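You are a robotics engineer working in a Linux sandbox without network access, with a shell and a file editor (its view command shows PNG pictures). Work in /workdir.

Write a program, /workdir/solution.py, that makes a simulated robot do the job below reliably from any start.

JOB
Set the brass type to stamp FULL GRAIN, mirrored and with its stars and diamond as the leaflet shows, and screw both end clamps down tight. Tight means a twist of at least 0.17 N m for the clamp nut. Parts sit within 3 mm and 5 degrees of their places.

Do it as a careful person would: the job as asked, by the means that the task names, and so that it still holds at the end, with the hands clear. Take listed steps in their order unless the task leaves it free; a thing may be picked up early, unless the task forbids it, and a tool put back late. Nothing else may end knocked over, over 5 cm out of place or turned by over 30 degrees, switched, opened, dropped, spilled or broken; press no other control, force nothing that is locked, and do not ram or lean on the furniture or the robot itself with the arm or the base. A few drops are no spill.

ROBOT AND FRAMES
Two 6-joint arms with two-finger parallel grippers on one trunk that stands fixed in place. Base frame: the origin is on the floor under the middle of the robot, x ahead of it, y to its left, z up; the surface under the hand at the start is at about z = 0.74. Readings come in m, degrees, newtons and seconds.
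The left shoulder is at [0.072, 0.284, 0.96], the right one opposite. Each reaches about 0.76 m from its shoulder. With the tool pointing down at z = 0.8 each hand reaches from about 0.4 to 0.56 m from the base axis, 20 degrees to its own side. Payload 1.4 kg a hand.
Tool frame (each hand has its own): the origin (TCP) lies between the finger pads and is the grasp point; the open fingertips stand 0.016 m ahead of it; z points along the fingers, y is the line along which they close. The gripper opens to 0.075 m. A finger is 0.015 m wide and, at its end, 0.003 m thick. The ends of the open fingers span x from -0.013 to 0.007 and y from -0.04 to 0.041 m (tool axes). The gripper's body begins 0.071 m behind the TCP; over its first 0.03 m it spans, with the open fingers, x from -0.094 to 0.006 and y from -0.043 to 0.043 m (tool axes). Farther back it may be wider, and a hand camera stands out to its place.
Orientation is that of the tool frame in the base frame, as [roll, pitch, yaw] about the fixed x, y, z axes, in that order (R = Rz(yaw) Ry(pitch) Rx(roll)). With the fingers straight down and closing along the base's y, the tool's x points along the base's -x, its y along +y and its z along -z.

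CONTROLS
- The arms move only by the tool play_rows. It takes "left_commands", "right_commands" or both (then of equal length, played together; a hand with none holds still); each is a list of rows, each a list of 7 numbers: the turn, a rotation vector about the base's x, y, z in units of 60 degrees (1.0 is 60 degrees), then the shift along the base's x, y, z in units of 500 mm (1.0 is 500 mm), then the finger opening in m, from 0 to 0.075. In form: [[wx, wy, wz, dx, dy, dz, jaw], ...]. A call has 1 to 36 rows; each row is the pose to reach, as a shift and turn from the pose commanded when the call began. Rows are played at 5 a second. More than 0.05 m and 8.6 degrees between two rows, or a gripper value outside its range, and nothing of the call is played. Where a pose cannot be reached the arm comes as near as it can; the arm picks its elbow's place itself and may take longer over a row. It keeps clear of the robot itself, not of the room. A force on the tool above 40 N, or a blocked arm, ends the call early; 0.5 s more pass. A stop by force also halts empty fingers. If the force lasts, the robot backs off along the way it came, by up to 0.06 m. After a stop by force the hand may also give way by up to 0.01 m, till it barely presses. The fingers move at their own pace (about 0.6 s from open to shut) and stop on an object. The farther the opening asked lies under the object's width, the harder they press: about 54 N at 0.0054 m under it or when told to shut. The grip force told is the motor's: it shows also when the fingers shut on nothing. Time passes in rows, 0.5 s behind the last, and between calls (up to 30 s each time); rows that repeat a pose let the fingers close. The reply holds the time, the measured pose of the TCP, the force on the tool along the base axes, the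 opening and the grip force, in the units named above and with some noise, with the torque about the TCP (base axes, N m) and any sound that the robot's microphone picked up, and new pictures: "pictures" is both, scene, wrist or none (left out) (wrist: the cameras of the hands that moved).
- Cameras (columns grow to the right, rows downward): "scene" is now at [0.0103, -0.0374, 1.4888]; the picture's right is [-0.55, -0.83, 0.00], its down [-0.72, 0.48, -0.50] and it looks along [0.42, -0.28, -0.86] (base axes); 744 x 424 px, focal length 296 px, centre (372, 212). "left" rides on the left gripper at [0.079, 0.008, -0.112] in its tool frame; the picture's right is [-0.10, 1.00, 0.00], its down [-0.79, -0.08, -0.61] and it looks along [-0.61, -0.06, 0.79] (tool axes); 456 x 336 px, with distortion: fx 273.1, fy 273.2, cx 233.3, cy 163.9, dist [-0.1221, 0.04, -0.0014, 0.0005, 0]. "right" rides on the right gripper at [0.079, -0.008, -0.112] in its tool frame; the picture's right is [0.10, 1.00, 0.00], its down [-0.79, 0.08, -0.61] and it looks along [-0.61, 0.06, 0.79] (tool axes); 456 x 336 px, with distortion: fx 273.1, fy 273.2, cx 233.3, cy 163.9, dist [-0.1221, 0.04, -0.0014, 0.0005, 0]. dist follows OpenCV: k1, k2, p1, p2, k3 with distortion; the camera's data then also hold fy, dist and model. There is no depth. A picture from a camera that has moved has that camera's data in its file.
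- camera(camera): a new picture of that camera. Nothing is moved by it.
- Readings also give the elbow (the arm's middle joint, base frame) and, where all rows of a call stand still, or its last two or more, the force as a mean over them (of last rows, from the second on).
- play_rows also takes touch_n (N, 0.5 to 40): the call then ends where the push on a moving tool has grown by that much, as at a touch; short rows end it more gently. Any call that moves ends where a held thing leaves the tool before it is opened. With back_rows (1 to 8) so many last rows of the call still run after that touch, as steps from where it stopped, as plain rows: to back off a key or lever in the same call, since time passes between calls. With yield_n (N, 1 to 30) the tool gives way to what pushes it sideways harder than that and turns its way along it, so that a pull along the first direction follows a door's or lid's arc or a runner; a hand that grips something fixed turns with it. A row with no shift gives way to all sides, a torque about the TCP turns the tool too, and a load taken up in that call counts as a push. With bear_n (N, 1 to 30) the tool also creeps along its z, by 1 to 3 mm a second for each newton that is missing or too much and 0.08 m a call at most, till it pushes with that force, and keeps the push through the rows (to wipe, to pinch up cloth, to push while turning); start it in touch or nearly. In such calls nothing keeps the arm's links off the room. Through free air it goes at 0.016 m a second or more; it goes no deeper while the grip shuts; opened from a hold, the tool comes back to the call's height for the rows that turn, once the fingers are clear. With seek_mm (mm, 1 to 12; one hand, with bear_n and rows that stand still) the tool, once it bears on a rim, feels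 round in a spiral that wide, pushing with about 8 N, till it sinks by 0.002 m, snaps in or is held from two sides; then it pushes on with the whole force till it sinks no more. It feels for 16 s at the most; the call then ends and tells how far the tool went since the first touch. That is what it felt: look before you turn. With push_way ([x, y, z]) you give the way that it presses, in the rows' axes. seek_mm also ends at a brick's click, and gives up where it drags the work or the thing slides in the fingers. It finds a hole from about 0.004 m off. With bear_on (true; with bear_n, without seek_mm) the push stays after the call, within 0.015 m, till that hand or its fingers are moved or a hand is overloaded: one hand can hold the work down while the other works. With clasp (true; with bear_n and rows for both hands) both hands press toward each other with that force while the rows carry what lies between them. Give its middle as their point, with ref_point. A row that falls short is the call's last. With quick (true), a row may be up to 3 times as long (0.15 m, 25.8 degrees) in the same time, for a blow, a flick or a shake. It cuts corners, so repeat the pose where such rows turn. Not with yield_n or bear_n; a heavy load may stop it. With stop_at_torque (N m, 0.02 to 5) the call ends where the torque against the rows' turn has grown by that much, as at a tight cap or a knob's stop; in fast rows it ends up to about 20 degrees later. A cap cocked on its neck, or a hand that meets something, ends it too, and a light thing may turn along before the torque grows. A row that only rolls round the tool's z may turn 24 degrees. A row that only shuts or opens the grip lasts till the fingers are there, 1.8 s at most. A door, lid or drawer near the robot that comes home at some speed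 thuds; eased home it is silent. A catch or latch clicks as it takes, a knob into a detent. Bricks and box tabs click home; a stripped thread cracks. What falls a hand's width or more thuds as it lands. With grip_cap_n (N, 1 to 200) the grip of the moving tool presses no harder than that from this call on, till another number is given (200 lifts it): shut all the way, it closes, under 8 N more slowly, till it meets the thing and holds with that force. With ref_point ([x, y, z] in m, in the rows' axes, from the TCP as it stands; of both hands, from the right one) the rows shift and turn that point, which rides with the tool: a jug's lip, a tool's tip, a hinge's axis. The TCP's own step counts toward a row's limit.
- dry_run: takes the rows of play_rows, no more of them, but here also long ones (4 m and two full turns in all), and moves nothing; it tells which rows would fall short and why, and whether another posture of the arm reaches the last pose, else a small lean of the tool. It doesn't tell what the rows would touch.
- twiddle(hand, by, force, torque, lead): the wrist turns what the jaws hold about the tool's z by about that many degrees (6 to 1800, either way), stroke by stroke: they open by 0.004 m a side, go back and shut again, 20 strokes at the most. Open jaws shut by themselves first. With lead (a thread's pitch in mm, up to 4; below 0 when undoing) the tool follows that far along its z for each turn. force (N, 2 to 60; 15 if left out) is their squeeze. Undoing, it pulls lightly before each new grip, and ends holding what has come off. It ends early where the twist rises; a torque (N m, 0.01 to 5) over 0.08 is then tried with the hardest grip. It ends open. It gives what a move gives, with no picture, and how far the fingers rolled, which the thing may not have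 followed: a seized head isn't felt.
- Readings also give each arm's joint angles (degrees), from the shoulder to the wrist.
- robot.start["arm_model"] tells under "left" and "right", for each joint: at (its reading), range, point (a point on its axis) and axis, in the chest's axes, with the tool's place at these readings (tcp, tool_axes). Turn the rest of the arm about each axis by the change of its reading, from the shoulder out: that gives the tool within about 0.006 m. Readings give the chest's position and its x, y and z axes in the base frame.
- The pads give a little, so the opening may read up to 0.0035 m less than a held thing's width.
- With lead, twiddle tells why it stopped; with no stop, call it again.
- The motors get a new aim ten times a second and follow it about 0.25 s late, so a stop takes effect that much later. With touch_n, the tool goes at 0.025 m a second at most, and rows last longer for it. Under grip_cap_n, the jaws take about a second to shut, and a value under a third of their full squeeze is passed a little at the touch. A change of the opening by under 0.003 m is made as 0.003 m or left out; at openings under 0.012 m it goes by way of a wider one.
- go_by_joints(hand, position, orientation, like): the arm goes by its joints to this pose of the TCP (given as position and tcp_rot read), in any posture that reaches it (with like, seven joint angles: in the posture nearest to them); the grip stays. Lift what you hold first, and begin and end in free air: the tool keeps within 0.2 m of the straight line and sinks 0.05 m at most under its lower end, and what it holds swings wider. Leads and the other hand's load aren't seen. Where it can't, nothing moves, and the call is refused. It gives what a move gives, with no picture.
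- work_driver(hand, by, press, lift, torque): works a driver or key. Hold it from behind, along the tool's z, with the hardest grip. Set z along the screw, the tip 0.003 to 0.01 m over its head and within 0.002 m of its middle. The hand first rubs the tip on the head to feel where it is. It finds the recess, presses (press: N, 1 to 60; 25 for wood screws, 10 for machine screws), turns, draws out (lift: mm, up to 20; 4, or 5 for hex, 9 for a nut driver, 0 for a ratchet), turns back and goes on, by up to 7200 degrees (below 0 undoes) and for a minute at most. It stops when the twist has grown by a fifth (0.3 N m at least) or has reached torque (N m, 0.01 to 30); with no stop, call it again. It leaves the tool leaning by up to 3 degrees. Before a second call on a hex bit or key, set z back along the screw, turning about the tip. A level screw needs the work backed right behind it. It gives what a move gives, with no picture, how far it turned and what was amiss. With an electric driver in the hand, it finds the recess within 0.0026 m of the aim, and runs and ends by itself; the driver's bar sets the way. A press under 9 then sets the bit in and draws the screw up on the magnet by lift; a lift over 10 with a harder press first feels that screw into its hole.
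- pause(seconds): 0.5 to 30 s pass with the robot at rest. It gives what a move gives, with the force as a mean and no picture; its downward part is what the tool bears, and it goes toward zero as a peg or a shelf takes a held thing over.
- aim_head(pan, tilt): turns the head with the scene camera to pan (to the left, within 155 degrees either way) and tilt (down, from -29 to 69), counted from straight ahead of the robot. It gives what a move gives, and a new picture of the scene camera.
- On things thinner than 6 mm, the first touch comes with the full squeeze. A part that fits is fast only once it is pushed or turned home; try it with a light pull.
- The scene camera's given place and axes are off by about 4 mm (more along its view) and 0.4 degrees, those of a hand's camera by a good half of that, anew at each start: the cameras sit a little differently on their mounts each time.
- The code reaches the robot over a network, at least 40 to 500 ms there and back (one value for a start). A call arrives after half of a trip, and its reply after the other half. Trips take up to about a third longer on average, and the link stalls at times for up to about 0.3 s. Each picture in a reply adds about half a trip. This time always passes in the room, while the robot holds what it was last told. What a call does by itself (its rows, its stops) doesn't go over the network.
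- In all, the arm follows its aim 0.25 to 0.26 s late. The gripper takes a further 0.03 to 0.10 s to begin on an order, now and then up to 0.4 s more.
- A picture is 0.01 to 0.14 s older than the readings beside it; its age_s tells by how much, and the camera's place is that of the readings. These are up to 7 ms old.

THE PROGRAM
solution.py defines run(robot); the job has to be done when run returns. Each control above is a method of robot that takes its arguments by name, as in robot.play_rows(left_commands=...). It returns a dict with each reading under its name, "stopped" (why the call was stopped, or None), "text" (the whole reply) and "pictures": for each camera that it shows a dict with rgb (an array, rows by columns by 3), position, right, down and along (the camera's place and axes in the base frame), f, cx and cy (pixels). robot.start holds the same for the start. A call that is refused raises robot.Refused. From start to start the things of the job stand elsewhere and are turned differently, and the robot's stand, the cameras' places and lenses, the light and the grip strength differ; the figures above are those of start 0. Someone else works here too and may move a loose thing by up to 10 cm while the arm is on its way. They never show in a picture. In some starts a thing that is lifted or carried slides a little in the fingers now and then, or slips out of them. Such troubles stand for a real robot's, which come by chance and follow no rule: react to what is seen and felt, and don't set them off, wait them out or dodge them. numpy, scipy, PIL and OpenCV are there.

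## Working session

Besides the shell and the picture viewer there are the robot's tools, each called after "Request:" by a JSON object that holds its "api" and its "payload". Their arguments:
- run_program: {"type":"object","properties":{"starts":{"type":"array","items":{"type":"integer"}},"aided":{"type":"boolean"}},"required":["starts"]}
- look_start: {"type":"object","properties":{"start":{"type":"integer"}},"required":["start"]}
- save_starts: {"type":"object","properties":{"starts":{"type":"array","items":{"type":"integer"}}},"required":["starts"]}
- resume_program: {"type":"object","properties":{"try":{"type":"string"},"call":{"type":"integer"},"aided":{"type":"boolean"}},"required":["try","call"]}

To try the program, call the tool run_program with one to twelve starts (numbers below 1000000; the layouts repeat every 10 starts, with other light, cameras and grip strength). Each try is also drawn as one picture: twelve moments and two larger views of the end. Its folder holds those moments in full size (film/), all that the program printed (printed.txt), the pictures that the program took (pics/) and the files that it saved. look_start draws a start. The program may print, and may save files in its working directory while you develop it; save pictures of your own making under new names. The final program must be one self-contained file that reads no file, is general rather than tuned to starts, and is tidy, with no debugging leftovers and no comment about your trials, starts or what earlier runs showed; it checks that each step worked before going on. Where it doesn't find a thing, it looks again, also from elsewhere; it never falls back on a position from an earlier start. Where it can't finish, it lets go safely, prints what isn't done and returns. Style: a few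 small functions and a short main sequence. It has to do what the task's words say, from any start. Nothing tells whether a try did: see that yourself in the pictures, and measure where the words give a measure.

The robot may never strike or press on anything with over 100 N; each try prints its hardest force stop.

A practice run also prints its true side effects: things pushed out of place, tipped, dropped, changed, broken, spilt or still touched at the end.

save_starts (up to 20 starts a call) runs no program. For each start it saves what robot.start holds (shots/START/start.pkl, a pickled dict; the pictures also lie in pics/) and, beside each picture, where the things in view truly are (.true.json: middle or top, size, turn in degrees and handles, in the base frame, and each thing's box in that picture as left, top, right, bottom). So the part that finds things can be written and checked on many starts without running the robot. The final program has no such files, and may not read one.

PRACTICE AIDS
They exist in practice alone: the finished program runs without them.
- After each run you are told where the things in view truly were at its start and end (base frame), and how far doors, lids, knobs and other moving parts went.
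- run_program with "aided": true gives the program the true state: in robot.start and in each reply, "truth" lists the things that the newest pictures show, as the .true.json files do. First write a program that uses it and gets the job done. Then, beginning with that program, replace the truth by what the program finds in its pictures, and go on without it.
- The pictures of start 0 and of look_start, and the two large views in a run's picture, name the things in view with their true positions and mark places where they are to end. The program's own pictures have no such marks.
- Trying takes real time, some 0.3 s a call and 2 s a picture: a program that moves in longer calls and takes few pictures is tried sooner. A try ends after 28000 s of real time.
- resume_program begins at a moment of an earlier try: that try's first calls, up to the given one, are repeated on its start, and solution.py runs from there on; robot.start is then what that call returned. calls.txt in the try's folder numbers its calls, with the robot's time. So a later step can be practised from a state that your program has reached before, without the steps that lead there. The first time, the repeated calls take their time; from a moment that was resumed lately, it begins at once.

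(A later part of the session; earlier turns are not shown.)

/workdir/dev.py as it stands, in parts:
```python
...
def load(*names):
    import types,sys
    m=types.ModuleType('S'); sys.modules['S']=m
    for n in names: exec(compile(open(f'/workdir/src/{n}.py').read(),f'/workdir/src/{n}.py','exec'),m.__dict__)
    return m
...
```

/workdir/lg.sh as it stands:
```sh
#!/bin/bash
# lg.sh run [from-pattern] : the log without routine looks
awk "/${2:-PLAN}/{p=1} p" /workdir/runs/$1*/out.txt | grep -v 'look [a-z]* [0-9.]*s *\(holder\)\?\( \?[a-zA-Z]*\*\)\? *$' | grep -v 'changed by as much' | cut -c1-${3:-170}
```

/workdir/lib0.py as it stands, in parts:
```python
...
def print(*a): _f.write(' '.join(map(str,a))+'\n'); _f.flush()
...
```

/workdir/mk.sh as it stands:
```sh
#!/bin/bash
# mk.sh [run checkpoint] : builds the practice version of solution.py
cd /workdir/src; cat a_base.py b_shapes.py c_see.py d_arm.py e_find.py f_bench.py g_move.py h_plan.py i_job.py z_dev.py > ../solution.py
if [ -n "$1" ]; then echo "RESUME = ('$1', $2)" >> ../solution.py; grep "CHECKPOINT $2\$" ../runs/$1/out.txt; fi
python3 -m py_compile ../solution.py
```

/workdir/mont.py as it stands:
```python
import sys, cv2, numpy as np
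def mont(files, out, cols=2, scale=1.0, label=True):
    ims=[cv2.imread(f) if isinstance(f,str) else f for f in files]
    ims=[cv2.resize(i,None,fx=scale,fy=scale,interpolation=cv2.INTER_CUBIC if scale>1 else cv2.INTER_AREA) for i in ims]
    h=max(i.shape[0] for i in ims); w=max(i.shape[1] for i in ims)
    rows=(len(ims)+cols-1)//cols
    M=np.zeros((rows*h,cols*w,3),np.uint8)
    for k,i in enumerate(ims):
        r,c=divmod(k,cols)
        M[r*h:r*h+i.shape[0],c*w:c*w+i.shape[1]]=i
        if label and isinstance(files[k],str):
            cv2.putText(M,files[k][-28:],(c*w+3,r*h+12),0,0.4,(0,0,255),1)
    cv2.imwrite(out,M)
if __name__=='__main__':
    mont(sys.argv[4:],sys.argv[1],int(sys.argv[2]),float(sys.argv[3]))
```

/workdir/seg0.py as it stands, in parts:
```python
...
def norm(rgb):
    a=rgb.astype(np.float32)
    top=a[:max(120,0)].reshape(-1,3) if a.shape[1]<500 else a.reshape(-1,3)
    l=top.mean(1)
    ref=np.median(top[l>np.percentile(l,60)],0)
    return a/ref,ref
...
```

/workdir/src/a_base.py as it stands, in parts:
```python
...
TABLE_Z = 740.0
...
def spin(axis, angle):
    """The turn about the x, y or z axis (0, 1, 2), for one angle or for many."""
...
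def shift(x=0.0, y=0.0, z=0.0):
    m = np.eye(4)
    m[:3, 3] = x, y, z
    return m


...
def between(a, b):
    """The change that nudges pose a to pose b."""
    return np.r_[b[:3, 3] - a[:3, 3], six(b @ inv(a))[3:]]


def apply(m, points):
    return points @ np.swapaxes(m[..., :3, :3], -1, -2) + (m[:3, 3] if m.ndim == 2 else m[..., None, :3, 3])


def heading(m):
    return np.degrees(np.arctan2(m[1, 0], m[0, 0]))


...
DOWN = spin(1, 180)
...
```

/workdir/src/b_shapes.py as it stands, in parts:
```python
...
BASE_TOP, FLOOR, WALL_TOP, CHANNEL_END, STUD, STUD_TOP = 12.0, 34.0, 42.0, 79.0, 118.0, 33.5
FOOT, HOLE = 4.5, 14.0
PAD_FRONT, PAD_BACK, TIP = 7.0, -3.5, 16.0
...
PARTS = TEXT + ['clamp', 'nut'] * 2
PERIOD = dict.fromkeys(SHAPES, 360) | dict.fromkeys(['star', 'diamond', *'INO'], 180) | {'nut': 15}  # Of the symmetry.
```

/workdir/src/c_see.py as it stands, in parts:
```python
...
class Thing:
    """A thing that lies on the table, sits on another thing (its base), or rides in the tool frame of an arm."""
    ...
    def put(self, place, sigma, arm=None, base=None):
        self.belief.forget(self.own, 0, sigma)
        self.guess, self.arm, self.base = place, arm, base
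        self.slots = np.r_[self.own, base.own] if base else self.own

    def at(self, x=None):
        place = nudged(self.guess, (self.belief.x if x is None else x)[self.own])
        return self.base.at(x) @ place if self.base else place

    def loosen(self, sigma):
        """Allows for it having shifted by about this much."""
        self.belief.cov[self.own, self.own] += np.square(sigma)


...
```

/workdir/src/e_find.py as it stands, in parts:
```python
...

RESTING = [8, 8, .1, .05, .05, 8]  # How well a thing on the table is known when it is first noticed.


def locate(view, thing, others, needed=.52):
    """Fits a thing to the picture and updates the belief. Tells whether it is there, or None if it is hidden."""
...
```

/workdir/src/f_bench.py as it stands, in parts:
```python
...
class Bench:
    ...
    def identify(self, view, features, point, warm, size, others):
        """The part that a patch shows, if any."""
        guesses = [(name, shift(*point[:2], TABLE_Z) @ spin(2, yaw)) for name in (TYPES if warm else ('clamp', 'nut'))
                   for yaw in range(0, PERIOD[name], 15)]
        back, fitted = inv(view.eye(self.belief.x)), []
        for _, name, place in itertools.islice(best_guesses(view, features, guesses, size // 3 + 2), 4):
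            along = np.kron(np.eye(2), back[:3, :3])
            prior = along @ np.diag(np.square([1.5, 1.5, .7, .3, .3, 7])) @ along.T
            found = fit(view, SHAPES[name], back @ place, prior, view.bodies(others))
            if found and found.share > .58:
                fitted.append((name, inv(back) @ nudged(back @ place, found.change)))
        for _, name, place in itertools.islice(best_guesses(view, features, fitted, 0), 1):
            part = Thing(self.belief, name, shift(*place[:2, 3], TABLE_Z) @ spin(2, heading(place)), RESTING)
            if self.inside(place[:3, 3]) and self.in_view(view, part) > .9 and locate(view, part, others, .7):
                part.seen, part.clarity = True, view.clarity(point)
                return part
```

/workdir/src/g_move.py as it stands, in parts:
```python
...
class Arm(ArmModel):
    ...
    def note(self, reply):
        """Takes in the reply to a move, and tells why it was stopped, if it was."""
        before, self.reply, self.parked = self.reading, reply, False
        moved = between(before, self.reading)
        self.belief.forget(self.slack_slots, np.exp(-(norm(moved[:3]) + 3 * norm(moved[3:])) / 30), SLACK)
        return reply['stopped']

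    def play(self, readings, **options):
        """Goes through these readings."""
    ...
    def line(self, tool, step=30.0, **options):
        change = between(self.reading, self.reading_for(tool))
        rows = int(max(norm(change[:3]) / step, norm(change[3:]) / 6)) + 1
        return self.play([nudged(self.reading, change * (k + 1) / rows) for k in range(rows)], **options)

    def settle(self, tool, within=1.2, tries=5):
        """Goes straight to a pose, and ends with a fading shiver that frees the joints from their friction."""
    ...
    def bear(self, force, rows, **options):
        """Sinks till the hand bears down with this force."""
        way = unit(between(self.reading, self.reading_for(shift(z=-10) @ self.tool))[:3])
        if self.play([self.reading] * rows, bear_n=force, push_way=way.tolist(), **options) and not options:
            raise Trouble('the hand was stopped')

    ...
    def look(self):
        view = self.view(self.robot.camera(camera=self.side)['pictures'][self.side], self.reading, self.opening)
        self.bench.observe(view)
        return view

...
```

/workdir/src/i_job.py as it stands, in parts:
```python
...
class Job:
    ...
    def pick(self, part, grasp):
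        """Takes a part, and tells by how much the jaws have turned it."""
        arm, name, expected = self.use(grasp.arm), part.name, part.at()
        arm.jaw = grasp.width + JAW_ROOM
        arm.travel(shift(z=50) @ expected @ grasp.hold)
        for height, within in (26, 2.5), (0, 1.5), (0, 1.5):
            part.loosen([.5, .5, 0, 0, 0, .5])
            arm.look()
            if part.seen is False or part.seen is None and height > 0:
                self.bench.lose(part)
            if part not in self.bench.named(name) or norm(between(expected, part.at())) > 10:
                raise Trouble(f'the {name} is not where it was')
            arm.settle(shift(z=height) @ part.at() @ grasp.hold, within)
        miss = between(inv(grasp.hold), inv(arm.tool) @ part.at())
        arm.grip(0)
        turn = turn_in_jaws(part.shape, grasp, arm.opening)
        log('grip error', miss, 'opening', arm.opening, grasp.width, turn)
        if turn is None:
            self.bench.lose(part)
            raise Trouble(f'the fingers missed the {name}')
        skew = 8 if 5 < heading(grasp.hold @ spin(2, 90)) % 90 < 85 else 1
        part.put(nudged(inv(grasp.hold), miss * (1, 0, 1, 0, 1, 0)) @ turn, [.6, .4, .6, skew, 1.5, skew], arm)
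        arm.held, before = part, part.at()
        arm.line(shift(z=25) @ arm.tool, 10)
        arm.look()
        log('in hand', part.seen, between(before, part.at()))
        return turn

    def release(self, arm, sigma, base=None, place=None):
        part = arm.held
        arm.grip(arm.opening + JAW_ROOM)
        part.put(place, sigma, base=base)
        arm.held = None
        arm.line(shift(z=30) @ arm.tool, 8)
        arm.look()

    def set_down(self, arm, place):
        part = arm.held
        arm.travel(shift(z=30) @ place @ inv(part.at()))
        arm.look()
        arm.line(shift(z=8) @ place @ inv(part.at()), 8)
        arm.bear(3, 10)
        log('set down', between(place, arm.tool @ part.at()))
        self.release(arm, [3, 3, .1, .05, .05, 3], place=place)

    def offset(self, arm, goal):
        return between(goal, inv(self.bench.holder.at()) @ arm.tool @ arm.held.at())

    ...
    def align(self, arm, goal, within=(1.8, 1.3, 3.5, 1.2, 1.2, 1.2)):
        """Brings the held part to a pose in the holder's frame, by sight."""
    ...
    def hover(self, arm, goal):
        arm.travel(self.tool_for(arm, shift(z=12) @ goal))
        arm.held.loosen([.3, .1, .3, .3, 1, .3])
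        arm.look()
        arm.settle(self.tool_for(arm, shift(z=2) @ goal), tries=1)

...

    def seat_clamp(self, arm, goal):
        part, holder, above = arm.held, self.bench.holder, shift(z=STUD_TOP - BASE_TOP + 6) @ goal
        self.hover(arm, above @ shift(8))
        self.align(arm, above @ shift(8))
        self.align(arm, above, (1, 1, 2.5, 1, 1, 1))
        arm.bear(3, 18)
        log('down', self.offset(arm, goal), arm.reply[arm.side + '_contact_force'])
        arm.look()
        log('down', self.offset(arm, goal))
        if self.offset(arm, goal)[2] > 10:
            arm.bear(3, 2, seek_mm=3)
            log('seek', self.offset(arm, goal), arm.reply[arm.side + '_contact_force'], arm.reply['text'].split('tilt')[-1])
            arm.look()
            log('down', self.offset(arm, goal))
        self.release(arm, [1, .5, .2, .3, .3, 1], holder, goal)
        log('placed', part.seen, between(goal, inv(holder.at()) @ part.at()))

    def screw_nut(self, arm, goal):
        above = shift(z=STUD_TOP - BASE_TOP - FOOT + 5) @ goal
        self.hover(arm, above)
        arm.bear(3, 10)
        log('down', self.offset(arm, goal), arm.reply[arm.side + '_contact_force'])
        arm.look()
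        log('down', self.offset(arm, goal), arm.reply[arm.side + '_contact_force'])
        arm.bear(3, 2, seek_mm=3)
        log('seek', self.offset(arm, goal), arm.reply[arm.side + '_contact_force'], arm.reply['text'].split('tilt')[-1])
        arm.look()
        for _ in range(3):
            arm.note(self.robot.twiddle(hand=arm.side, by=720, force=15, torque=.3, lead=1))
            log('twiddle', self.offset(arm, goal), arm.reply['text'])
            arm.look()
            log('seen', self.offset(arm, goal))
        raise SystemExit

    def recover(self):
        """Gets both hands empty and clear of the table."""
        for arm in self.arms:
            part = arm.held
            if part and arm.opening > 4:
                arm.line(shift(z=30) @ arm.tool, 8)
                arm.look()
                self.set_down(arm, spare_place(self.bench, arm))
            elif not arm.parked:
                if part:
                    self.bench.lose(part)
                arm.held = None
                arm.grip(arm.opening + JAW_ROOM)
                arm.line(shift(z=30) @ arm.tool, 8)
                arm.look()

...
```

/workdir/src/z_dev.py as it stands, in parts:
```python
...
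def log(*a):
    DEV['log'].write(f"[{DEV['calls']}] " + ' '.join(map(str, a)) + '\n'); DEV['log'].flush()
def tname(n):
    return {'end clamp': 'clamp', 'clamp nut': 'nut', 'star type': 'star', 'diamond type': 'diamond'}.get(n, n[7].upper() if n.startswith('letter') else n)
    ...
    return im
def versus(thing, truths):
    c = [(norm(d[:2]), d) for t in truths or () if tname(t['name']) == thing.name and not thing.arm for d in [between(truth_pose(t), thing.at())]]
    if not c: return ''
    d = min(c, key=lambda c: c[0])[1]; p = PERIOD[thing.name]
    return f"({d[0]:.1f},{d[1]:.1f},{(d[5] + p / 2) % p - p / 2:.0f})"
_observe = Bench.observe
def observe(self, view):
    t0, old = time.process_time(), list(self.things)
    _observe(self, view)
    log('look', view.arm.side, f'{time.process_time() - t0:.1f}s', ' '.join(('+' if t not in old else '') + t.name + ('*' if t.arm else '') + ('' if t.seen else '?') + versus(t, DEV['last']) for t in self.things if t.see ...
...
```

```bash
cd /workdir && ./lg.sh 028 | grep -v 'slide\|look\|^[a-z]' | cut -c1-150| head -120; grep -A45 'twiddle' runs/028*/out.txt | grep -v '^left\|^chest\|^head\|elbow' | cut -c1-250 | head -40
```

```text
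[466] PLAN I left merit -0.15 width 20 tilt 32 [10.02 -0.   28.56] final
[482] grip error [ 1.15 -0.27  0.57 -0.15  0.35  0.08] opening 18.700000000000003 20 [[1. 0. 0. 0.]
 [0. 1. 0. 0.]
 [0. 0. 1. 0.]
 [0. 0. 0. 1.]]
[484] in hand True [-0.31  0.03 -0.33 -0.14  0.49  0.18]
[489] align [ 2.06  1.92  2.12 -0.11 -1.07 -0.26]
[491] align [-0.31 -0.31 -0.42 -0.31 -1.18 -0.19]
[492] down [ 0.88  0.24 -0.12 -0.07 -1.17 -0.26] [-0.4, 1.2, 6.1]
[498] placed True [-0.42  0.36  0.13 -0.01 -0.38 -0.52]
[498] CHECKPOINT 10
[498] PLAN N right merit 0.41 width 20 tilt 28 [-1.32  0.   29.47] final
[508] grip error [ 0.25 -0.92  0.07 -0.09  0.08 -0.2 ] opening 18.9 20 [[1. 0. 0. 0.]
 [0. 1. 0. 0.]
 [0. 0. 1. 0.]
 [0. 0. 0. 1.]]
[510] in hand True [ 0.07 -0.1  -0.31  0.16 -0.16 -0.34]
[515] align [-0.57 -1.08  0.12 -0.36 -0.4   0.31]
[516] down [-0.78 -0.1  -0.83 -0.23 -0.25  0.26] [3.4, 1.8, 7.4]
[523] placed True [-1.05 -0.05  0.07  0.06 -0.02  0.67]
[523] CHECKPOINT 11
[523] PLAN star right merit 0.19 width 20 tilt 48 [-3.27  5.66 20.57] [  25.   -100.     -0.53   -0.02   -0.06  120.22]
[542] grip error [-1.37 -0.83  0.68  0.07 -0.25  0.13] opening 11.6 20 [[ 0.89 -0.45  0.    0.  ]
 [ 0.45  0.89  0.    0.  ]
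 [ 0.    0.    1.    0.  ]
 [ 0.    0.    0.    1.  ]]
[544] in hand True [-0.33 -0.15 -1.03 -1.   -2.99 -1.65]
[550] set down [ 3.17  0.89  0.12 -0.17 -0.5   0.29]
[553] PLAN star left merit 0.34 width 20 tilt 24 [-11.08   0.    28.16] final
[564] grip error [ 0.85 -0.27  0.47  0.01  0.08  0.04] opening 18.9 20 [[1. 0. 0. 0.]
 [0. 1. 0. 0.]
 [0. 0. 1. 0.]
 [0. 0. 0. 1.]]
[566] in hand True [-0.51 -0.19 -0.56  0.29  0.74 -0.15]
[573] align [ 0.45 -1.79  0.23 -0.17 -0.82  0.33]
[575] align [-0.55  0.21  1.19 -0.36 -0.2   0.09]
[576] down [ 1.91 -0.08 -0.89 -0.35 -1.15  0.11] [0.9, 0.9, 5.3]
[581] placed True [-1.34  0.54  0.06 -0.44 -0.11  0.09]
[581] CHECKPOINT 12
[581] PLAN clamp left merit 0.98 width 4 tilt 28 [-23.     5.72  31.92] [  25.   -100.     -0.48    0.06   -0.   -119.76]
[598] grip error [-0.38 -0.23  0.26  0.15 -0.14 -0.03] opening 5.1000000000000005 4 [[ 1.    0.05  0.   -0.03]
 [-0.05  1.    0.   -1.2 ]
 [ 0.    0.    1.    0.  ]
 [ 0.    0.    0.    1.  ]]
[600] in hand True [-0.82  0.09 -0.05  0.7  -2.75 -2.1 ]
[606] set down [ 0.73 -1.22 -0.51  0.07 -0.03 -0.11]
[609] PLAN clamp right merit 0.00 width 22 tilt 44 [-9.65 -0.   24.43] final
[620] grip error [-0.26  0.56 -0.68 -0.25 -0.07  0.23] opening 21.1 22 [[1. 0. 0. 0.]
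 [0. 1. 0. 0.]
 [0. 0. 1. 0.]
 [0. 0. 0. 1.]]
[622] in hand True [ 0.39  0.27  0.2  -0.16  0.57 -0.06]
[628] align [ 0.24 -1.    1.41  0.07  0.39  0.21]
[629] align [ 8.25 -1.01  1.49  0.11  0.4   0.21]
[631] align [ 3.38 -1.24 -1.21 -0.01  0.07 -0.14]
[633] align [ 1.08 -1.71 -1.27 -0.03  0.06 -0.07]
[635] align [ 1.03 -0.96 -0.94 -0.04 -0.06  0.21]
[637] align [ 0.72  0.27  1.03 -0.22 -0.21 -0.16]
[638] down [-0.09 -0.41 15.93 -0.62  0.08 -0.2 ] [-1.6, -2.9, 2.7]
[639] down [ 0.46  0.31 16.04 -0.73  0.11 -0.28]
[640]   STOPPED play_rows stopped in row 2 (right hand): it sank and bears again, or is held from two sides; the commanded pose is now the measured on
[640] seek [ 1.42 -0.58 14.56 -2.58  1.69 -0.08] [2.7, -0.4, 2.5] : [-1.1, 58.9]
[641] down [ 1.94 -0.35 14.98 -2.58  1.72 -0.12]
[644] placed True [ 2.7  -0.1  -0.32  0.05 -0.16  0.19]
[644] CHECKPOINT 13
[644] PLAN clamp left merit 0.23 width 22 tilt 44 [-10.3   -0.    20.89] final
[654] grip error [ 0.11 -0.35 -0.11  0.27 -0.19  0.02] opening 21.4 22 [[1. 0. 0. 0.]
 [0. 1. 0. 0.]
 [0. 0. 1. 0.]
 [0. 0. 0. 1.]]
[656] in hand True [ 0.16 -0.27 -0.27  0.13  0.7   0.04]
[662] align [ 1.17 -1.52  1.02  0.03  0.01 -0.16]
[664] align [-0.26 -2.11 -0.07 -0.31  0.2  -0.02]
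[666] align [ 1.48  1.22  1.35  0.19 -0.15 -0.13]
[667] align [-6.67  1.23  1.45  0.2  -0.13 -0.12]
[669] align [-3.58  0.16 -0.41 -0.03  0.05  0.04]
[671] align [-1.34 -0.75 -0.48  0.1   0.1   0.01]
[673] align [-0.52  0.49 -0.38 -0.1   0.25 -0.06]
[674] down [-0.2   0.05 21.27 -0.24  0.13 -0.01] [-1.9, 2.5, 4.6]
[675] down [-0.65  0.47 21.57 -0.2   0.03  0.07]
[676] seek [-6.14  2.34 16.49 -0.55 -4.17  1.14] [-3.4, -4.2, 1.9] : [-1.1, 58.9]
[677] down [-5.72  2.38 17.37 -0.46 -4.59  1.11]
[680] placed True [-2.92 -0.09 -0.52 -0.06  0.35  0.02]
[680] CHECKPOINT 14
[680] PLAN nut right merit 1.00 width 24 tilt 0 [-0. -0. 26.] final
[688] TROUBLE the nut is not where it was
[691] PLAN nut right merit 1.08 width 24 tilt 0 [ 0.  0. 26.] final
[699] TROUBLE the nut is not where it was
[702] PLAN nut right merit 1.10 width 24 tilt 0 [-0. -0. 26.] final
[709] TROUBLE the nut is not where it was
[712] PLAN nut right merit 1.10 width 24 tilt 0 [ 0. -0. 26.] final
[723] TROUBLE the nut is not where it was
[726] PLAN nut right merit 1.10 width 24 tilt 0 [ 0.  0. 26.] final
[736] grip error [-0.6  -0.34 -0.77  0.08  0.04  0.17] opening 23.5 24 [[1. 0. 0. 0.]
 [0. 1. 0. 0.]
 [0. 0. 1. 0.]
 [0. 0. 0. 1.]]
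[738] in hand True [-0.72 -0.06 -1.55 -0.39 -3.9   1.1 ]
[744] down [ 2.11  0.15  9.14  0.12 -0.26 -0.49] [-2.8, -1.6, 0.4]
[745] down [ 1.3   0.16  9.31  0.3  -0.29 -0.46] [-2.8, -1.6, 0.4]
[746] seek [-0.16 -0.94  7.75  0.17 -0.36 -0.47] [-3.8, -3.0, 2.4] : [-1.1, 58.9]
[748] twiddle [   4.05    0.98    8.24    8.77   -2.13 -138.66] time: 1569.6
[749] seen [   3.87    0.52    8.64    8.35   -1.98 -138.65]
[750] twiddle [  -1.09   -0.98    7.14    9.43   -0.86 -137.22] time: 1634.7
[751] seen [   0.56    0.49    7.91    9.32   -0.64 -137.36]
[752] twiddle [  -0.6    -0.45    8.88   10.88   -1.4  -159.49] time: 1702.9
[753] seen [   0.2    -0.36    8.93   10.76   -1.36 -159.7 ]
[748] twiddle [   4.05    0.98    8.24    8.77   -2.13 -138.66] time: 1569.6
right_position: [0.4718, -0.0857, 0.7892]
right_tcp_rot: [-179.7, 1.2, 112.8]
right_contact_force: [2.2, 1.3, -1.1]
right_mean force: [1.91, 1.17, -0.41]
right_ft_torque: [0.03, 0.02, 0.01]
right_opening: 0.0372
right_grasp_force: 0.1
right_joint angles: [22.5, 52.3, 0.0, 72.7, 55.4, 91.2, 89.7]
fingers rolled: 382.0
strokes: 8
[749] look right 0.5s holder nut*?
[749] seen [   3.87    0.52    8.64    8.35   -1.98 -138.65]
[750] twiddle [  -1.09   -0.98    7.14    9.43   -0.86 -137.22] time: 1634.7
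right_position: [0.4696, -0.0803, 0.7879]
right_tcp_rot: [179.5, 2.0, 114.2]
right_contact_force: [0.4, -0.1, -0.1]
right_mean force: [-0.65, -0.67, -0.06]
right_ft_torque: [-0.03, -0.02, -0.01]
right_opening: 0.0381
right_grasp_force: 0.1
right_joint angles: [23.5, 51.8, 0.0, 73.8, 53.9, 92.0, 89.2]
fingers rolled: 349.0
strokes: 7
[751] look right 0.5s holder nut*?
[751] seen [   0.56    0.49    7.91    9.32   -0.64 -137.36]
[752] twiddle [  -0.6    -0.45    8.88   10.88   -1.4  -159.49] time: 1702.9
right_position: [0.4706, -0.0813, 0.79]
right_tcp_rot: [179.1, 1.8, 91.9]
right_contact_force: [2.8, 1.8, 0.0]
right_mean force: [1.93, 0.81, -0.3]
right_ft_torque: [0.0, -0.01, 0.02]
right_opening: 0.0379
right_grasp_force: 0.1
right_joint angles: [23.7, 48.2, 0.0, 79.9, 51.7, 92.0, 111.8]
fingers rolled: 291.0
strokes: 7
[753] look right 0.5s holder nut*
[753] seen [   0.2    -0.36    8.93   10.76   -1.36 -159.7 ]
```

```bash
cd /workdir && R=runs/028_start5; python3 mont.py v/a.png 2 0.8 $R/o0639.jpg $R/o0641.jpg $R/o0644.jpg $R/o0675.jpg $R/o0677.jpg $R/o0680.jpg $R/o0745.jpg $R/o0753.jpg; python3 - <<'E'
import pickle
c=pickle.load(open('/workdir/runs/028_start5/calls.pkl','rb'))
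for i in (640,676,746,748,750,752):
    r=c[i-466][2]; print(i, r['stopped'], '|', r['text'].split('head pan')[-1][:500], [k for k in r if not k.startswith(('left','right'))])
for t in c[-1][2]['truth']:
    if 'clamp' in t['name']: print(t)
E
```

```text
640 stopped in row 2 (right hand): it sank and bears again, or is held from two sides; the commanded pose is now the measured one | , tilt: [-1.1, 58.9]
stopped in row 2 (right hand): it sank and bears again, or is held from two sides; the commanded pose is now the measured one ['stopped', 'text', 'time', 'the right tool went since the first touch', 'chest position', 'chest axes', 'head pan, tilt', 'stopped in row 2 (right hand)', 'truth', 'pictures']
676 None | , tilt: [-1.1, 58.9] ['stopped', 'text', 'time', 'the left tool went since the first touch', 'chest position', 'chest axes', 'head pan, tilt', 'truth', 'pictures']
746 None | , tilt: [-1.1, 58.9] ['stopped', 'text', 'time', 'the right tool went since the first touch', 'chest position', 'chest axes', 'head pan, tilt', 'truth', 'pictures']
748 None | , tilt: [-1.1, 58.9]
fingers rolled: 382.0
strokes: 8 ['stopped', 'text', 'time', 'chest position', 'chest axes', 'head pan, tilt', 'fingers rolled', 'strokes', 'truth', 'pictures']
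750 None | , tilt: [-1.1, 58.9]
fingers rolled: 349.0
strokes: 7 ['stopped', 'text', 'time', 'chest position', 'chest axes', 'head pan, tilt', 'fingers rolled', 'strokes', 'truth', 'pictures']
752 None | , tilt: [-1.1, 58.9]
fingers rolled: 291.0
strokes: 7 ['stopped', 'text', 'time', 'chest position', 'chest axes', 'head pan, tilt', 'fingers rolled', 'strokes', 'truth', 'pictures']
{'name': 'end clamp', 'centre': [0.47, 0.135, 0.769], 'size': [0.05, 0.022, 0.034], 'yaw': 89.0, 'tilt': 0, 'foot_top_z': [0.752, 0.786]}
{'name': 'end clamp', 'centre': [0.469, -0.075, 0.769], 'size': [0.05, 0.022, 0.034], 'yaw': -90.0, 'tilt': 0, 'foot_top_z': [0.752, 0.786]}
{'name': 'clamp nut', 'centre': [0.393, 0.079, 0.751], 'size': [0.025, 0.025, 0.022], 'yaw': -24.0, 'tilt': 0, 'foot_top_z': [0.74, 0.762]}
{'name': 'clamp nut', 'centre': [0.47, -0.088, 0.772], 'size': [0.025, 0.025, 0.022], 'yaw': 23.0, 'tilt': 0, 'foot_top_z': [0.761, 0.783]}
```

View /workdir/v/a.png

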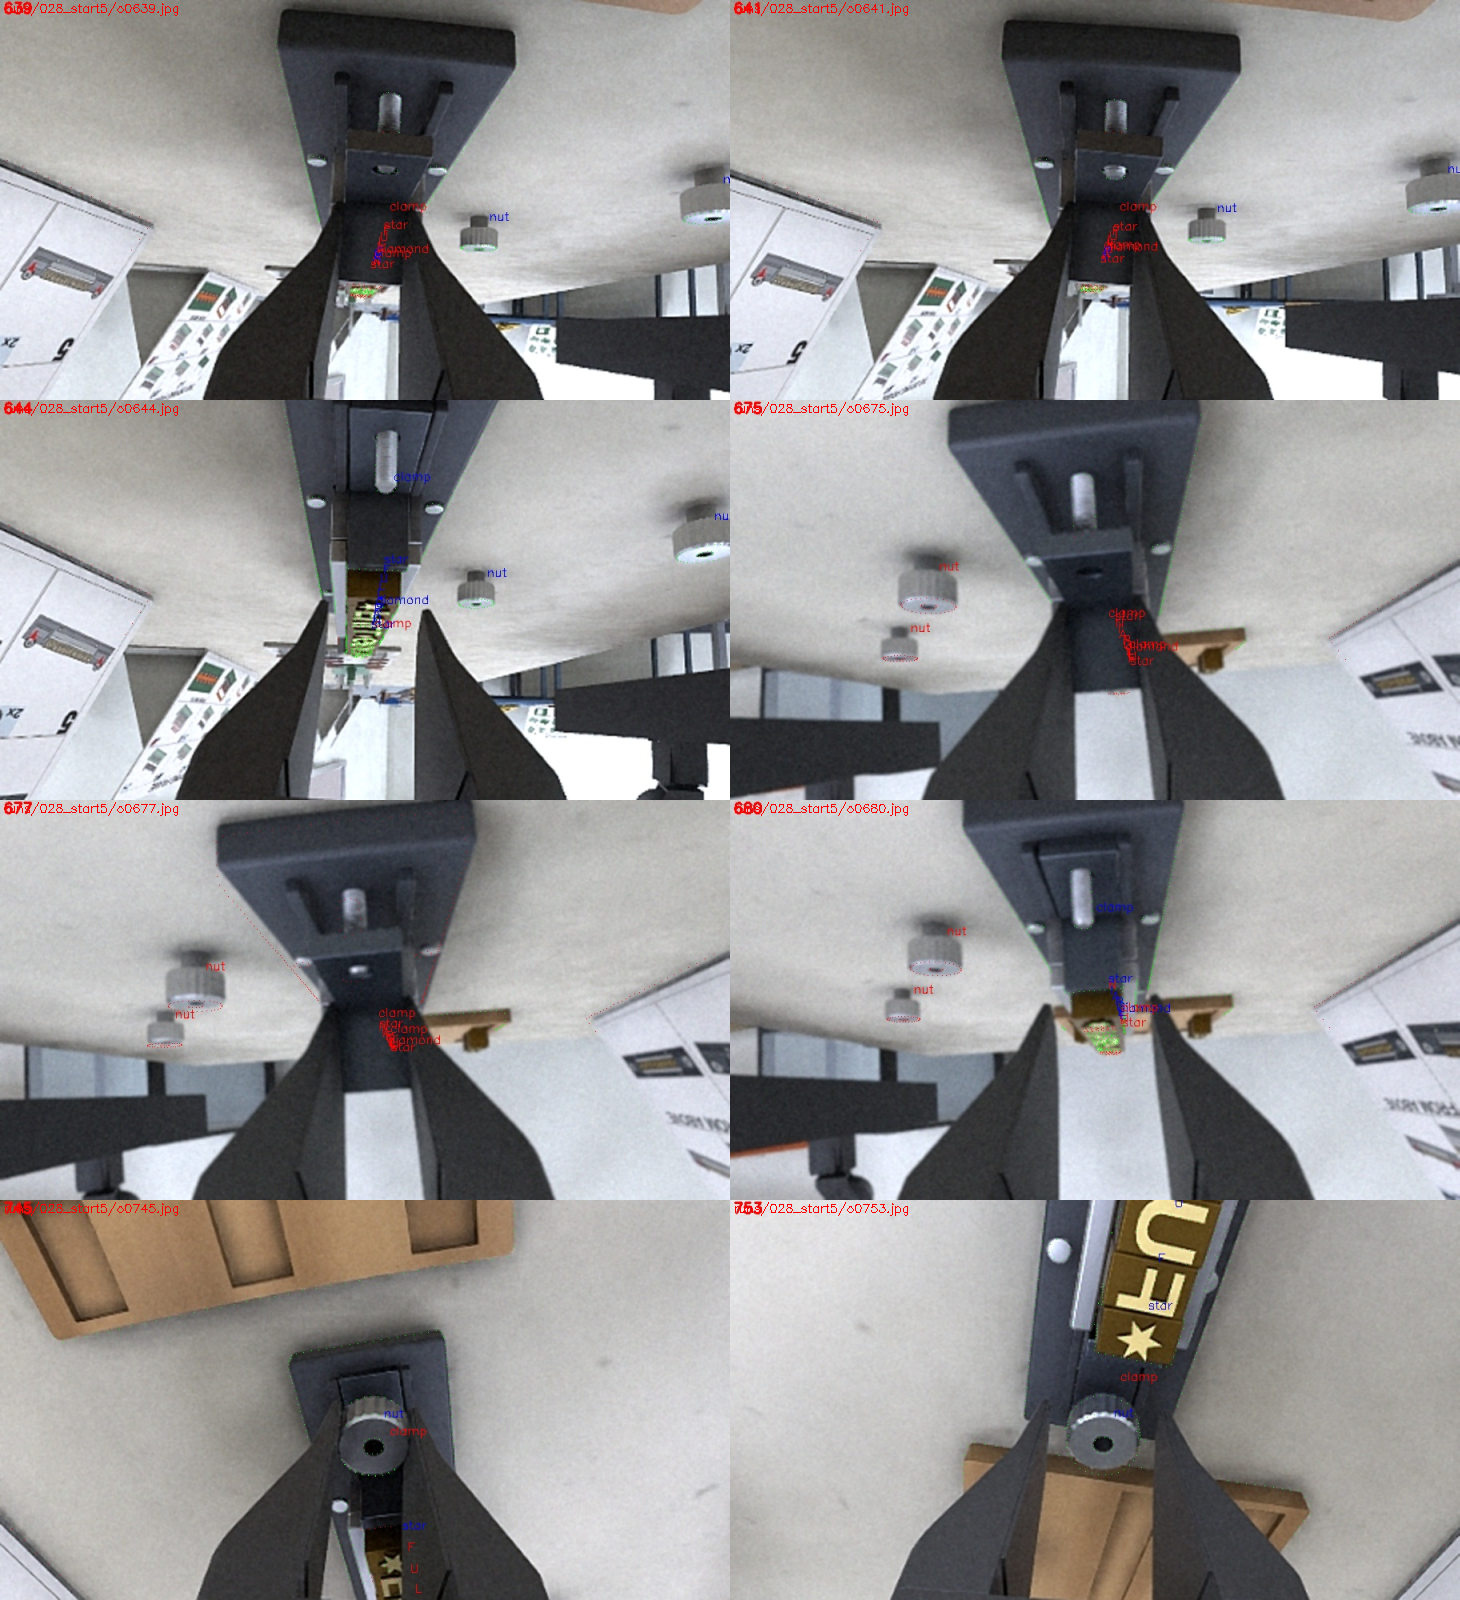

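```bash
cd /workdir && python3 - <<'E'
import pickle
c=pickle.load(open('/workdir/runs/028_start5/calls.pkl','rb'))
for i in range(636,754):
    r=c[i-466][2]
    if i in (639,641,644,675,677,680) or i>742:
      for t in r.get('truth') or []:
        if 'clamp' in t['name'] and abs(t['centre'][0]-.47)<.02: print(i,t)
for i in (640,676,746):
    r=c[i-466][2]; print({k:v for k,v in r.items() if 'since' in k})
E
cat runs/028_start5/printed.txt; ls runs/028_start5 | grep -v '^o0'; sed -n '744,753p' runs/028_start5/calls.txt
```

```text
639 {'name': 'end clamp', 'centre': [0.463, 0.262, 0.757], 'size': [0.05, 0.022, 0.034], 'yaw': 162.0, 'tilt': 0, 'foot_top_z': [0.74, 0.774]}
639 {'name': 'end clamp', 'centre': [0.471, -0.075, 0.785], 'size': [0.05, 0.022, 0.034], 'yaw': -91.0, 'tilt': 1, 'foot_top_z': [0.768, 0.802]}
641 {'name': 'end clamp', 'centre': [0.463, 0.262, 0.757], 'size': [0.05, 0.022, 0.034], 'yaw': 162.0, 'tilt': 0, 'foot_top_z': [0.74, 0.774]}
641 {'name': 'end clamp', 'centre': [0.471, -0.076, 0.784], 'size': [0.05, 0.022, 0.034], 'yaw': -91.0, 'tilt': 3, 'foot_top_z': [0.765, 0.802]}
644 {'name': 'end clamp', 'centre': [0.463, 0.262, 0.757], 'size': [0.05, 0.022, 0.034], 'yaw': 162.0, 'tilt': 0, 'foot_top_z': [0.74, 0.774]}
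644 {'name': 'end clamp', 'centre': [0.47, -0.076, 0.769], 'size': [0.05, 0.022, 0.034], 'yaw': -90.0, 'tilt': 0, 'foot_top_z': [0.752, 0.786]}
675 {'name': 'end clamp', 'centre': [0.471, 0.134, 0.79], 'size': [0.05, 0.022, 0.034], 'yaw': 90.0, 'tilt': 1, 'foot_top_z': [0.773, 0.807]}
675 {'name': 'end clamp', 'centre': [0.47, -0.076, 0.769], 'size': [0.05, 0.022, 0.034], 'yaw': -90.0, 'tilt': 0, 'foot_top_z': [0.752, 0.786]}
677 {'name': 'end clamp', 'centre': [0.471, 0.136, 0.786], 'size': [0.05, 0.022, 0.034], 'yaw': 91.0, 'tilt': 5, 'foot_top_z': [0.767, 0.805]}
677 {'name': 'end clamp', 'centre': [0.47, -0.076, 0.769], 'size': [0.05, 0.022, 0.034], 'yaw': -90.0, 'tilt': 0, 'foot_top_z': [0.752, 0.786]}
680 {'name': 'end clamp', 'centre': [0.47, 0.135, 0.769], 'size': [0.05, 0.022, 0.034], 'yaw': 89.0, 'tilt': 0, 'foot_top_z': [0.752, 0.786]}
680 {'name': 'end clamp', 'centre': [0.47, -0.076, 0.769], 'size': [0.05, 0.022, 0.034], 'yaw': -90.0, 'tilt': 0, 'foot_top_z': [0.752, 0.786]}
743 {'name': 'end clamp', 'centre': [0.47, 0.135, 0.769], 'size': [0.05, 0.022, 0.034], 'yaw': 89.0, 'tilt': 0, 'foot_top_z': [0.752, 0.786]}
743 {'name': 'end clamp', 'centre': [0.47, -0.076, 0.769], 'size': [0.05, 0.022, 0.034], 'yaw': -90.0, 'tilt': 0, 'foot_top_z': [0.752, 0.786]}
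743 {'name': 'clamp nut', 'centre': [0.47, -0.088, 0.787], 'size': [0.025, 0.025, 0.022], 'yaw': -26.0, 'tilt': 4, 'foot_top_z': [0.775, 0.799]}
744 {'name': 'end clamp', 'centre': [0.47, 0.135, 0.769], 'size': [0.05, 0.022, 0.034], 'yaw': 89.0, 'tilt': 0, 'foot_top_z': [0.752, 0.786]}
744 {'name': 'end clamp', 'centre': [0.47, -0.076, 0.769], 'size': [0.05, 0.022, 0.034], 'yaw': -90.0, 'tilt': 0, 'foot_top_z': [0.752, 0.786]}
744 {'name': 'clamp nut', 'centre': [0.47, -0.088, 0.776], 'size': [0.025, 0.025, 0.022], 'yaw': -26.0, 'tilt': 3, 'foot_top_z': [0.764, 0.788]}
745 {'name': 'end clamp', 'centre': [0.47, 0.135, 0.769], 'size': [0.05, 0.022, 0.034], 'yaw': 89.0, 'tilt': 0, 'foot_top_z': [0.752, 0.786]}
745 {'name': 'end clamp', 'centre': [0.47, -0.076, 0.769], 'size': [0.05, 0.022, 0.034], 'yaw': -90.0, 'tilt': 0, 'foot_top_z': [0.752, 0.786]}
745 {'name': 'clamp nut', 'centre': [0.47, -0.088, 0.776], 'size': [0.025, 0.025, 0.022], 'yaw': -26.0, 'tilt': 3, 'foot_top_z': [0.764, 0.788]}
746 {'name': 'end clamp', 'centre': [0.47, 0.135, 0.769], 'size': [0.05, 0.022, 0.034], 'yaw': 89.0, 'tilt': 0, 'foot_top_z': [0.752, 0.786]}
746 {'name': 'end clamp', 'centre': [0.47, -0.076, 0.769], 'size': [0.05, 0.022, 0.034], 'yaw': -90.0, 'tilt': 0, 'foot_top_z': [0.752, 0.786]}
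746 {'name': 'clamp nut', 'centre': [0.47, -0.088, 0.775], 'size': [0.025, 0.025, 0.022], 'yaw': -29.0, 'tilt': 0, 'foot_top_z': [0.764, 0.786]}
747 {'name': 'end clamp', 'centre': [0.47, 0.135, 0.769], 'size': [0.05, 0.022, 0.034], 'yaw': 89.0, 'tilt': 0, 'foot_top_z': [0.752, 0.786]}
747 {'name': 'end clamp', 'centre': [0.47, -0.076, 0.769], 'size': [0.05, 0.022, 0.034], 'yaw': -90.0, 'tilt': 0, 'foot_top_z': [0.752, 0.786]}
747 {'name': 'clamp nut', 'centre': [0.47, -0.088, 0.775], 'size': [0.025, 0.025, 0.022], 'yaw': -29.0, 'tilt': 0, 'foot_top_z': [0.764, 0.786]}
748 {'name': 'end clamp', 'centre': [0.47, 0.135, 0.769], 'size': [0.05, 0.022, 0.034], 'yaw': 89.0, 'tilt': 0, 'foot_top_z': [0.752, 0.786]}
748 {'name': 'end clamp', 'centre': [0.47, -0.075, 0.769], 'size': [0.05, 0.022, 0.034], 'yaw': -90.0, 'tilt': 0, 'foot_top_z': [0.752, 0.786]}
748 {'name': 'clamp nut', 'centre': [0.47, -0.088, 0.774], 'size': [0.025, 0.025, 0.022], 'yaw': -55.0, 'tilt': 0, 'foot_top_z': [0.763, 0.785]}
749 {'name': 'end clamp', 'centre': [0.47, 0.135, 0.769], 'size': [0.05, 0.022, 0.034], 'yaw': 89.0, 'tilt': 0, 'foot_top_z': [0.752, 0.786]}
749 {'name': 'end clamp', 'centre': [0.47, -0.075, 0.769], 'size': [0.05, 0.022, 0.034], 'yaw': -90.0, 'tilt': 0, 'foot_top_z': [0.752, 0.786]}
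749 {'name': 'clamp nut', 'centre': [0.47, -0.088, 0.774], 'size': [0.025, 0.025, 0.022], 'yaw': -55.0, 'tilt': 0, 'foot_top_z': [0.763, 0.785]}
750 {'name': 'end clamp', 'centre': [0.47, 0.135, 0.769], 'size': [0.05, 0.022, 0.034], 'yaw': 89.0, 'tilt': 0, 'foot_top_z': [0.752, 0.786]}
750 {'name': 'end clamp', 'centre': [0.47, -0.075, 0.769], 'size': [0.05, 0.022, 0.034], 'yaw': -90.0, 'tilt': 0, 'foot_top_z': [0.752, 0.786]}
750 {'name': 'clamp nut', 'centre': [0.47, -0.088, 0.773], 'size': [0.025, 0.025, 0.022], 'yaw': -46.0, 'tilt': 0, 'foot_top_z': [0.762, 0.784]}
751 {'name': 'end clamp', 'centre': [0.47, 0.135, 0.769], 'size': [0.05, 0.022, 0.034], 'yaw': 89.0, 'tilt': 0, 'foot_top_z': [0.752, 0.786]}
751 {'name': 'end clamp', 'centre': [0.47, -0.075, 0.769], 'size': [0.05, 0.022, 0.034], 'yaw': -90.0, 'tilt': 0, 'foot_top_z': [0.752, 0.786]}
751 {'name': 'clamp nut', 'centre': [0.47, -0.088, 0.773], 'size': [0.025, 0.025, 0.022], 'yaw': -46.0, 'tilt': 0, 'foot_top_z': [0.762, 0.784]}
752 {'name': 'end clamp', 'centre': [0.47, 0.135, 0.769], 'size': [0.05, 0.022, 0.034], 'yaw': 89.0, 'tilt': 0, 'foot_top_z': [0.752, 0.786]}
752 {'name': 'end clamp', 'centre': [0.469, -0.075, 0.769], 'size': [0.05, 0.022, 0.034], 'yaw': -90.0, 'tilt': 0, 'foot_top_z': [0.752, 0.786]}
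752 {'name': 'clamp nut', 'centre': [0.47, -0.088, 0.772], 'size': [0.025, 0.025, 0.022], 'yaw': 23.0, 'tilt': 0, 'foot_top_z': [0.761, 0.783]}
753 {'name': 'end clamp', 'centre': [0.47, 0.135, 0.769], 'size': [0.05, 0.022, 0.034], 'yaw': 89.0, 'tilt': 0, 'foot_top_z': [0.752, 0.786]}
753 {'name': 'end clamp', 'centre': [0.469, -0.075, 0.769], 'size': [0.05, 0.022, 0.034], 'yaw': -90.0, 'tilt': 0, 'foot_top_z': [0.752, 0.786]}
753 {'name': 'clamp nut', 'centre': [0.47, -0.088, 0.772], 'size': [0.025, 0.025, 0.022], 'yaw': 23.0, 'tilt': 0, 'foot_top_z': [0.761, 0.783]}
{'the right tool went since the first touch': [0.0001, -0.0014, -0.0011]}
{'the left tool went since the first touch': [0.0003, 0.0022, -0.0027]}
{'the right tool went since the first touch': [0.0, 0.0, -0.0003]}
calls.pkl
calls.txt
ck10.pkl
ck11.pkl
ck12.pkl
ck13.pkl
ck14.pkl
ck9.pkl
film
film.png
out.txt
pics
printed.txt
solution.py
744 1491.9 s play_rows
745 1492.0 s camera
746 1509.6 s play_rows
747 1509.7 s camera
748 1569.6 s twiddle
749 1569.7 s camera
750 1634.7 s twiddle
751 1634.7 s camera
752 1702.9 s twiddle
753 1703.0 s camera
```

```bash
cd /workdir && python3 - <<'E'
p='src/b_shapes.py'; s=open(p).read()
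s=s.replace("FOOT, HOLE = 4.5, 14.0","FOOT, HOLE, THREAD_TOP = 4.5, 13.0, 24.0")
open(p,'w').write(s)
p='src/f_bench.py'; s=open(p).read()
s=s.replace("""            part = Thing(self.belief, name, shift(*place[:2, 3], TABLE_Z) @ spin(2, heading(place)), RESTING)""",
"""            turns = name != 'nut'
            part = Thing(self.belief, name, shift(*place[:2, 3], TABLE_Z) @ spin(2, turns * heading(place)), [8, 8, .1, .05, .05, 8 * turns])""")
open(p,'w').write(s)
p='src/e_find.py'; s=open(p).read()
s=s.replace("""RESTING = [8, 8, .1, .05, .05, 8]  # How well a thing on the table is known when it is first noticed.


""","")
open(p,'w').write(s)
p='src/i_job.py'; s=open(p).read()
s=s.replace("grasp.width, turn)","grasp.width, turn is not None and round(heading(turn)))")
s=s.replace("skew = 8 if 5 < heading(grasp.hold @ spin(2, 90)) % 90 < 85 else 1","skew = 8 if name != 'nut' and 5 < heading(grasp.hold @ spin(2, 90)) % 90 < 85 else .5")
s=s.replace("[.6, .4, .6, skew, 1.5, skew]","[.6, .4, .6, skew, .5, skew]")
s=s.replace("arm.held.loosen([.3, .1, .3, .3, 1, .3])","arm.held.loosen([.3, .1, .3, .1, .3, .1])")
s=s.replace("self.release(arm, [3, 3, .1, .05, .05, 3], place=place)","self.release(arm, [3, 3, .1, .05, .05, 2 * (part.name != 'nut')], place=place)")
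a=s.index("    def seat_clamp(self"); b=s.index("    def recover(self")
s=s[:a]+'''    def seat_clamp(self, arm, goal):
        part, holder, above = arm.held, self.bench.holder, shift(z=STUD_TOP - BASE_TOP + 6) @ goal
        self.hover(arm, above @ shift(7))
        self.align(arm, above @ shift(7))
        self.align(arm, above, (1, 1, 2.5, 1, 1, 1))
        arm.bear(3, 18)
        log('down', self.offset(arm, goal), arm.reply[arm.side + '_contact_force'])
        arm.look()
        for _ in range(2):
          if self.offset(arm, goal)[2] > 3:
            a = np.arange(20)
            arm.play([shift(*p) @ arm.reading for p in 2 * np.c_[np.cos(a * np.pi / 3), np.sin(a * np.pi / 3), 0 * a] * np.minimum(1, (19 - a) / 4)[:, None]], bear_n=3, push_way=[0, 0, -1])
            log('wiggle', self.offset(arm, goal), arm.reply[arm.side + '_contact_force'])
            arm.look()
        self.release(arm, [1, .5, .2, .3, .3, 1], holder, goal)
        log('placed', part.seen, between(goal, inv(holder.at()) @ part.at()))

    def screw_nut(self, arm, goal):
        nut, holder, start = arm.held, self.bench.holder, shift(z=THREAD_TOP - BASE_TOP - FOOT) @ goal
        hold = inv(nut.at())[2, 3]
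        self.hover(arm, shift(z=15) @ start)
        self.align(arm, shift(z=15) @ start, (1, 1, 2.5, 1, 1, 1))
        arm.bear(3, 14)
        log('down', self.offset(arm, start), arm.reply[arm.side + '_contact_force'])
        arm.look()
        if self.offset(arm, start)[2] > 4:
            arm.bear(3, 2, seek_mm=3)
            log('seek', self.offset(arm, start), arm.reply[arm.side + '_contact_force'])
        nut.put(start, [.2, .2, 1, .1, .1, 0], base=holder)
        arm.held = None
        for _ in range(14):
            stopped = arm.note(self.robot.twiddle(hand=arm.side, by=1800, force=15, torque=.3, lead=1))
            arm.jaw = arm.opening
            nut.guess = shift(z=-arm.reply['fingers rolled'] / 360) @ nut.guess
            nut.loosen([0, 0, .3, 0, 0, 0])
            arm.look()
            log('twiddle', between(nut.at(), arm.tool)[:3] - (0, 0, hold), 'z', (inv(holder.at()) @ nut.at())[2, 3], arm.reply[arm.side + '_joint angles'][-1], stopped, repr(arm.reply['text'].split('tilt')[-1]))
            if stopped:
                break
            arm.settle(nut.at() @ shift(z=hold) @ spin(2, heading(inv(nut.at()) @ arm.tool) - 180) @ DOWN, 1.5, 2)
        arm.line(shift(z=30) @ arm.tool, 8)
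        arm.look()

'''+s[b:]
open(p,'w').write(s)
p='src/z_dev.py'; s=open(p).read()
a=s.index("def versus"); b=s.index("_observe =")
s=s[:a]+'''def versus(thing, truths):
    if thing.name not in PARTS: return ''
    P = thing.arm.tool @ thing.at() if thing.arm else thing.at()
    mid = apply(P, np.array([0, 0, {'nut': 11, 'clamp': 17}.get(thing.name, 11.5)]))
    c = [(norm(d), d, t) for t in truths or () if tname(t['name']) == thing.name for d in [mid - np.multiply(t['centre'], 1000)]]
    if not c: return ''
    _, d, t = min(c, key=lambda c: c[0]); p = PERIOD[thing.name]
    return f"({d[0]:.1f},{d[1]:.1f},{d[2]:.1f},y{(heading(P) - t['yaw'] + p / 2) % p - p / 2:.0f},t{np.degrees(np.arccos(min(1, P[2, 2]))):.0f}/{t['tilt']})"
'''+s[b:]
open(p,'w').write(s)
E
./mk.sh 028_start5 12
```

```text
[581] CHECKPOINT 12
```

Request:
{"api": "resume_program", "payload": {"try": "028_start5", "call": 581, "aided": true}}

```text
start 5: the program ran to its end; ended at 1829 s after 278 calls; force stops 0; side effects: none; picture: runs/029_start5/film.png
truly, at the start (base frame, m): star type middle [0.73, -0.314, 0.752], turned 74.0 degrees; letter f type middle [0.618, -0.285, 0.752], turned -20.0 degrees; letter u type middle [0.27, -0.109, 0.752], turned 11.0 degrees; letter l type middle [0.354, -0.109, 0.752], turned 88.0 degrees; diamond type middle [0.389, -0.007, 0.752], turned 54.0 degrees; letter g type middle [0.547, 0.012, 0.752], turned -124.0 degrees; letter r type middle [0.619, 0.003, 0.752], turned 175.0 degrees; letter a type middle [0.4, -0.073, 0.752], turned -89.0 degrees; letter i type middle [0.364, -0.229, 0.752], turned 123.0 degrees; letter n type middle [0.374, -0.281, 0.752], turned 146.0 degrees; star type middle [0.623, -0.237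, 0.752], turned 78.0 degrees; end clamp middle [0.463, 0.262, 0.757], turned 162.0 degrees; end clamp middle [0.591, 0.08, 0.757], turned -66.0 degrees; clamp nut middle [0.393, 0.079, 0.751], turned -24.0 degrees; clamp nut middle [0.318, -0.032, 0.751], turned 54.0 degrees; letter o type middle [0.438, -0.184, 0.761], turned -90.0 degrees
truly, at the end (base frame, m): letter f type middle [0.47, -0.03, 0.786], turned -90.0 degrees; letter u type middle [0.47, -0.016, 0.786], turned -90.0 degrees; letter l type middle [0.47, 0.011, 0.786], turned -90.0 degrees; letter l type middle [0.47, -0.003, 0.786], turned -90.0 degrees; diamond type middle [0.47, 0.022, 0.786], turned 90.0 degrees; letter g type middle [0.47, 0.034, 0.786], turned -90.0 degrees; letter r type middle [0.47, 0.049, 0.786], turned -90.0 degrees; letter a type middle [0.47, 0.065, 0.786], turned -90.0 degrees; letter i type middle [0.47, 0.077, 0.786], turned 90.0 degrees; letter n type middle [0.47, 0.088, 0.786], turned -88.0 degrees; star type middle [0.47, -0.042, 0.786], turned 90.0 degrees; end clamp middle [0.471, 0.135, 0.769], turned 90.0 degrees; end clamp middle [0.47, -0.075, 0.769], turned -88.0 degrees; clamp nut middle [0.393, 0.079, 0.751], turned -24.0 degrees; clamp nut middle [0.47, -0.088, 0.774], turned 2.0 degrees; letter o type middle [0.438, -0.184, 0.761], turned -90.0 degrees
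he {name} could not be put in its place')
<run_path>.Trouble: the nut could not be put in its place
```

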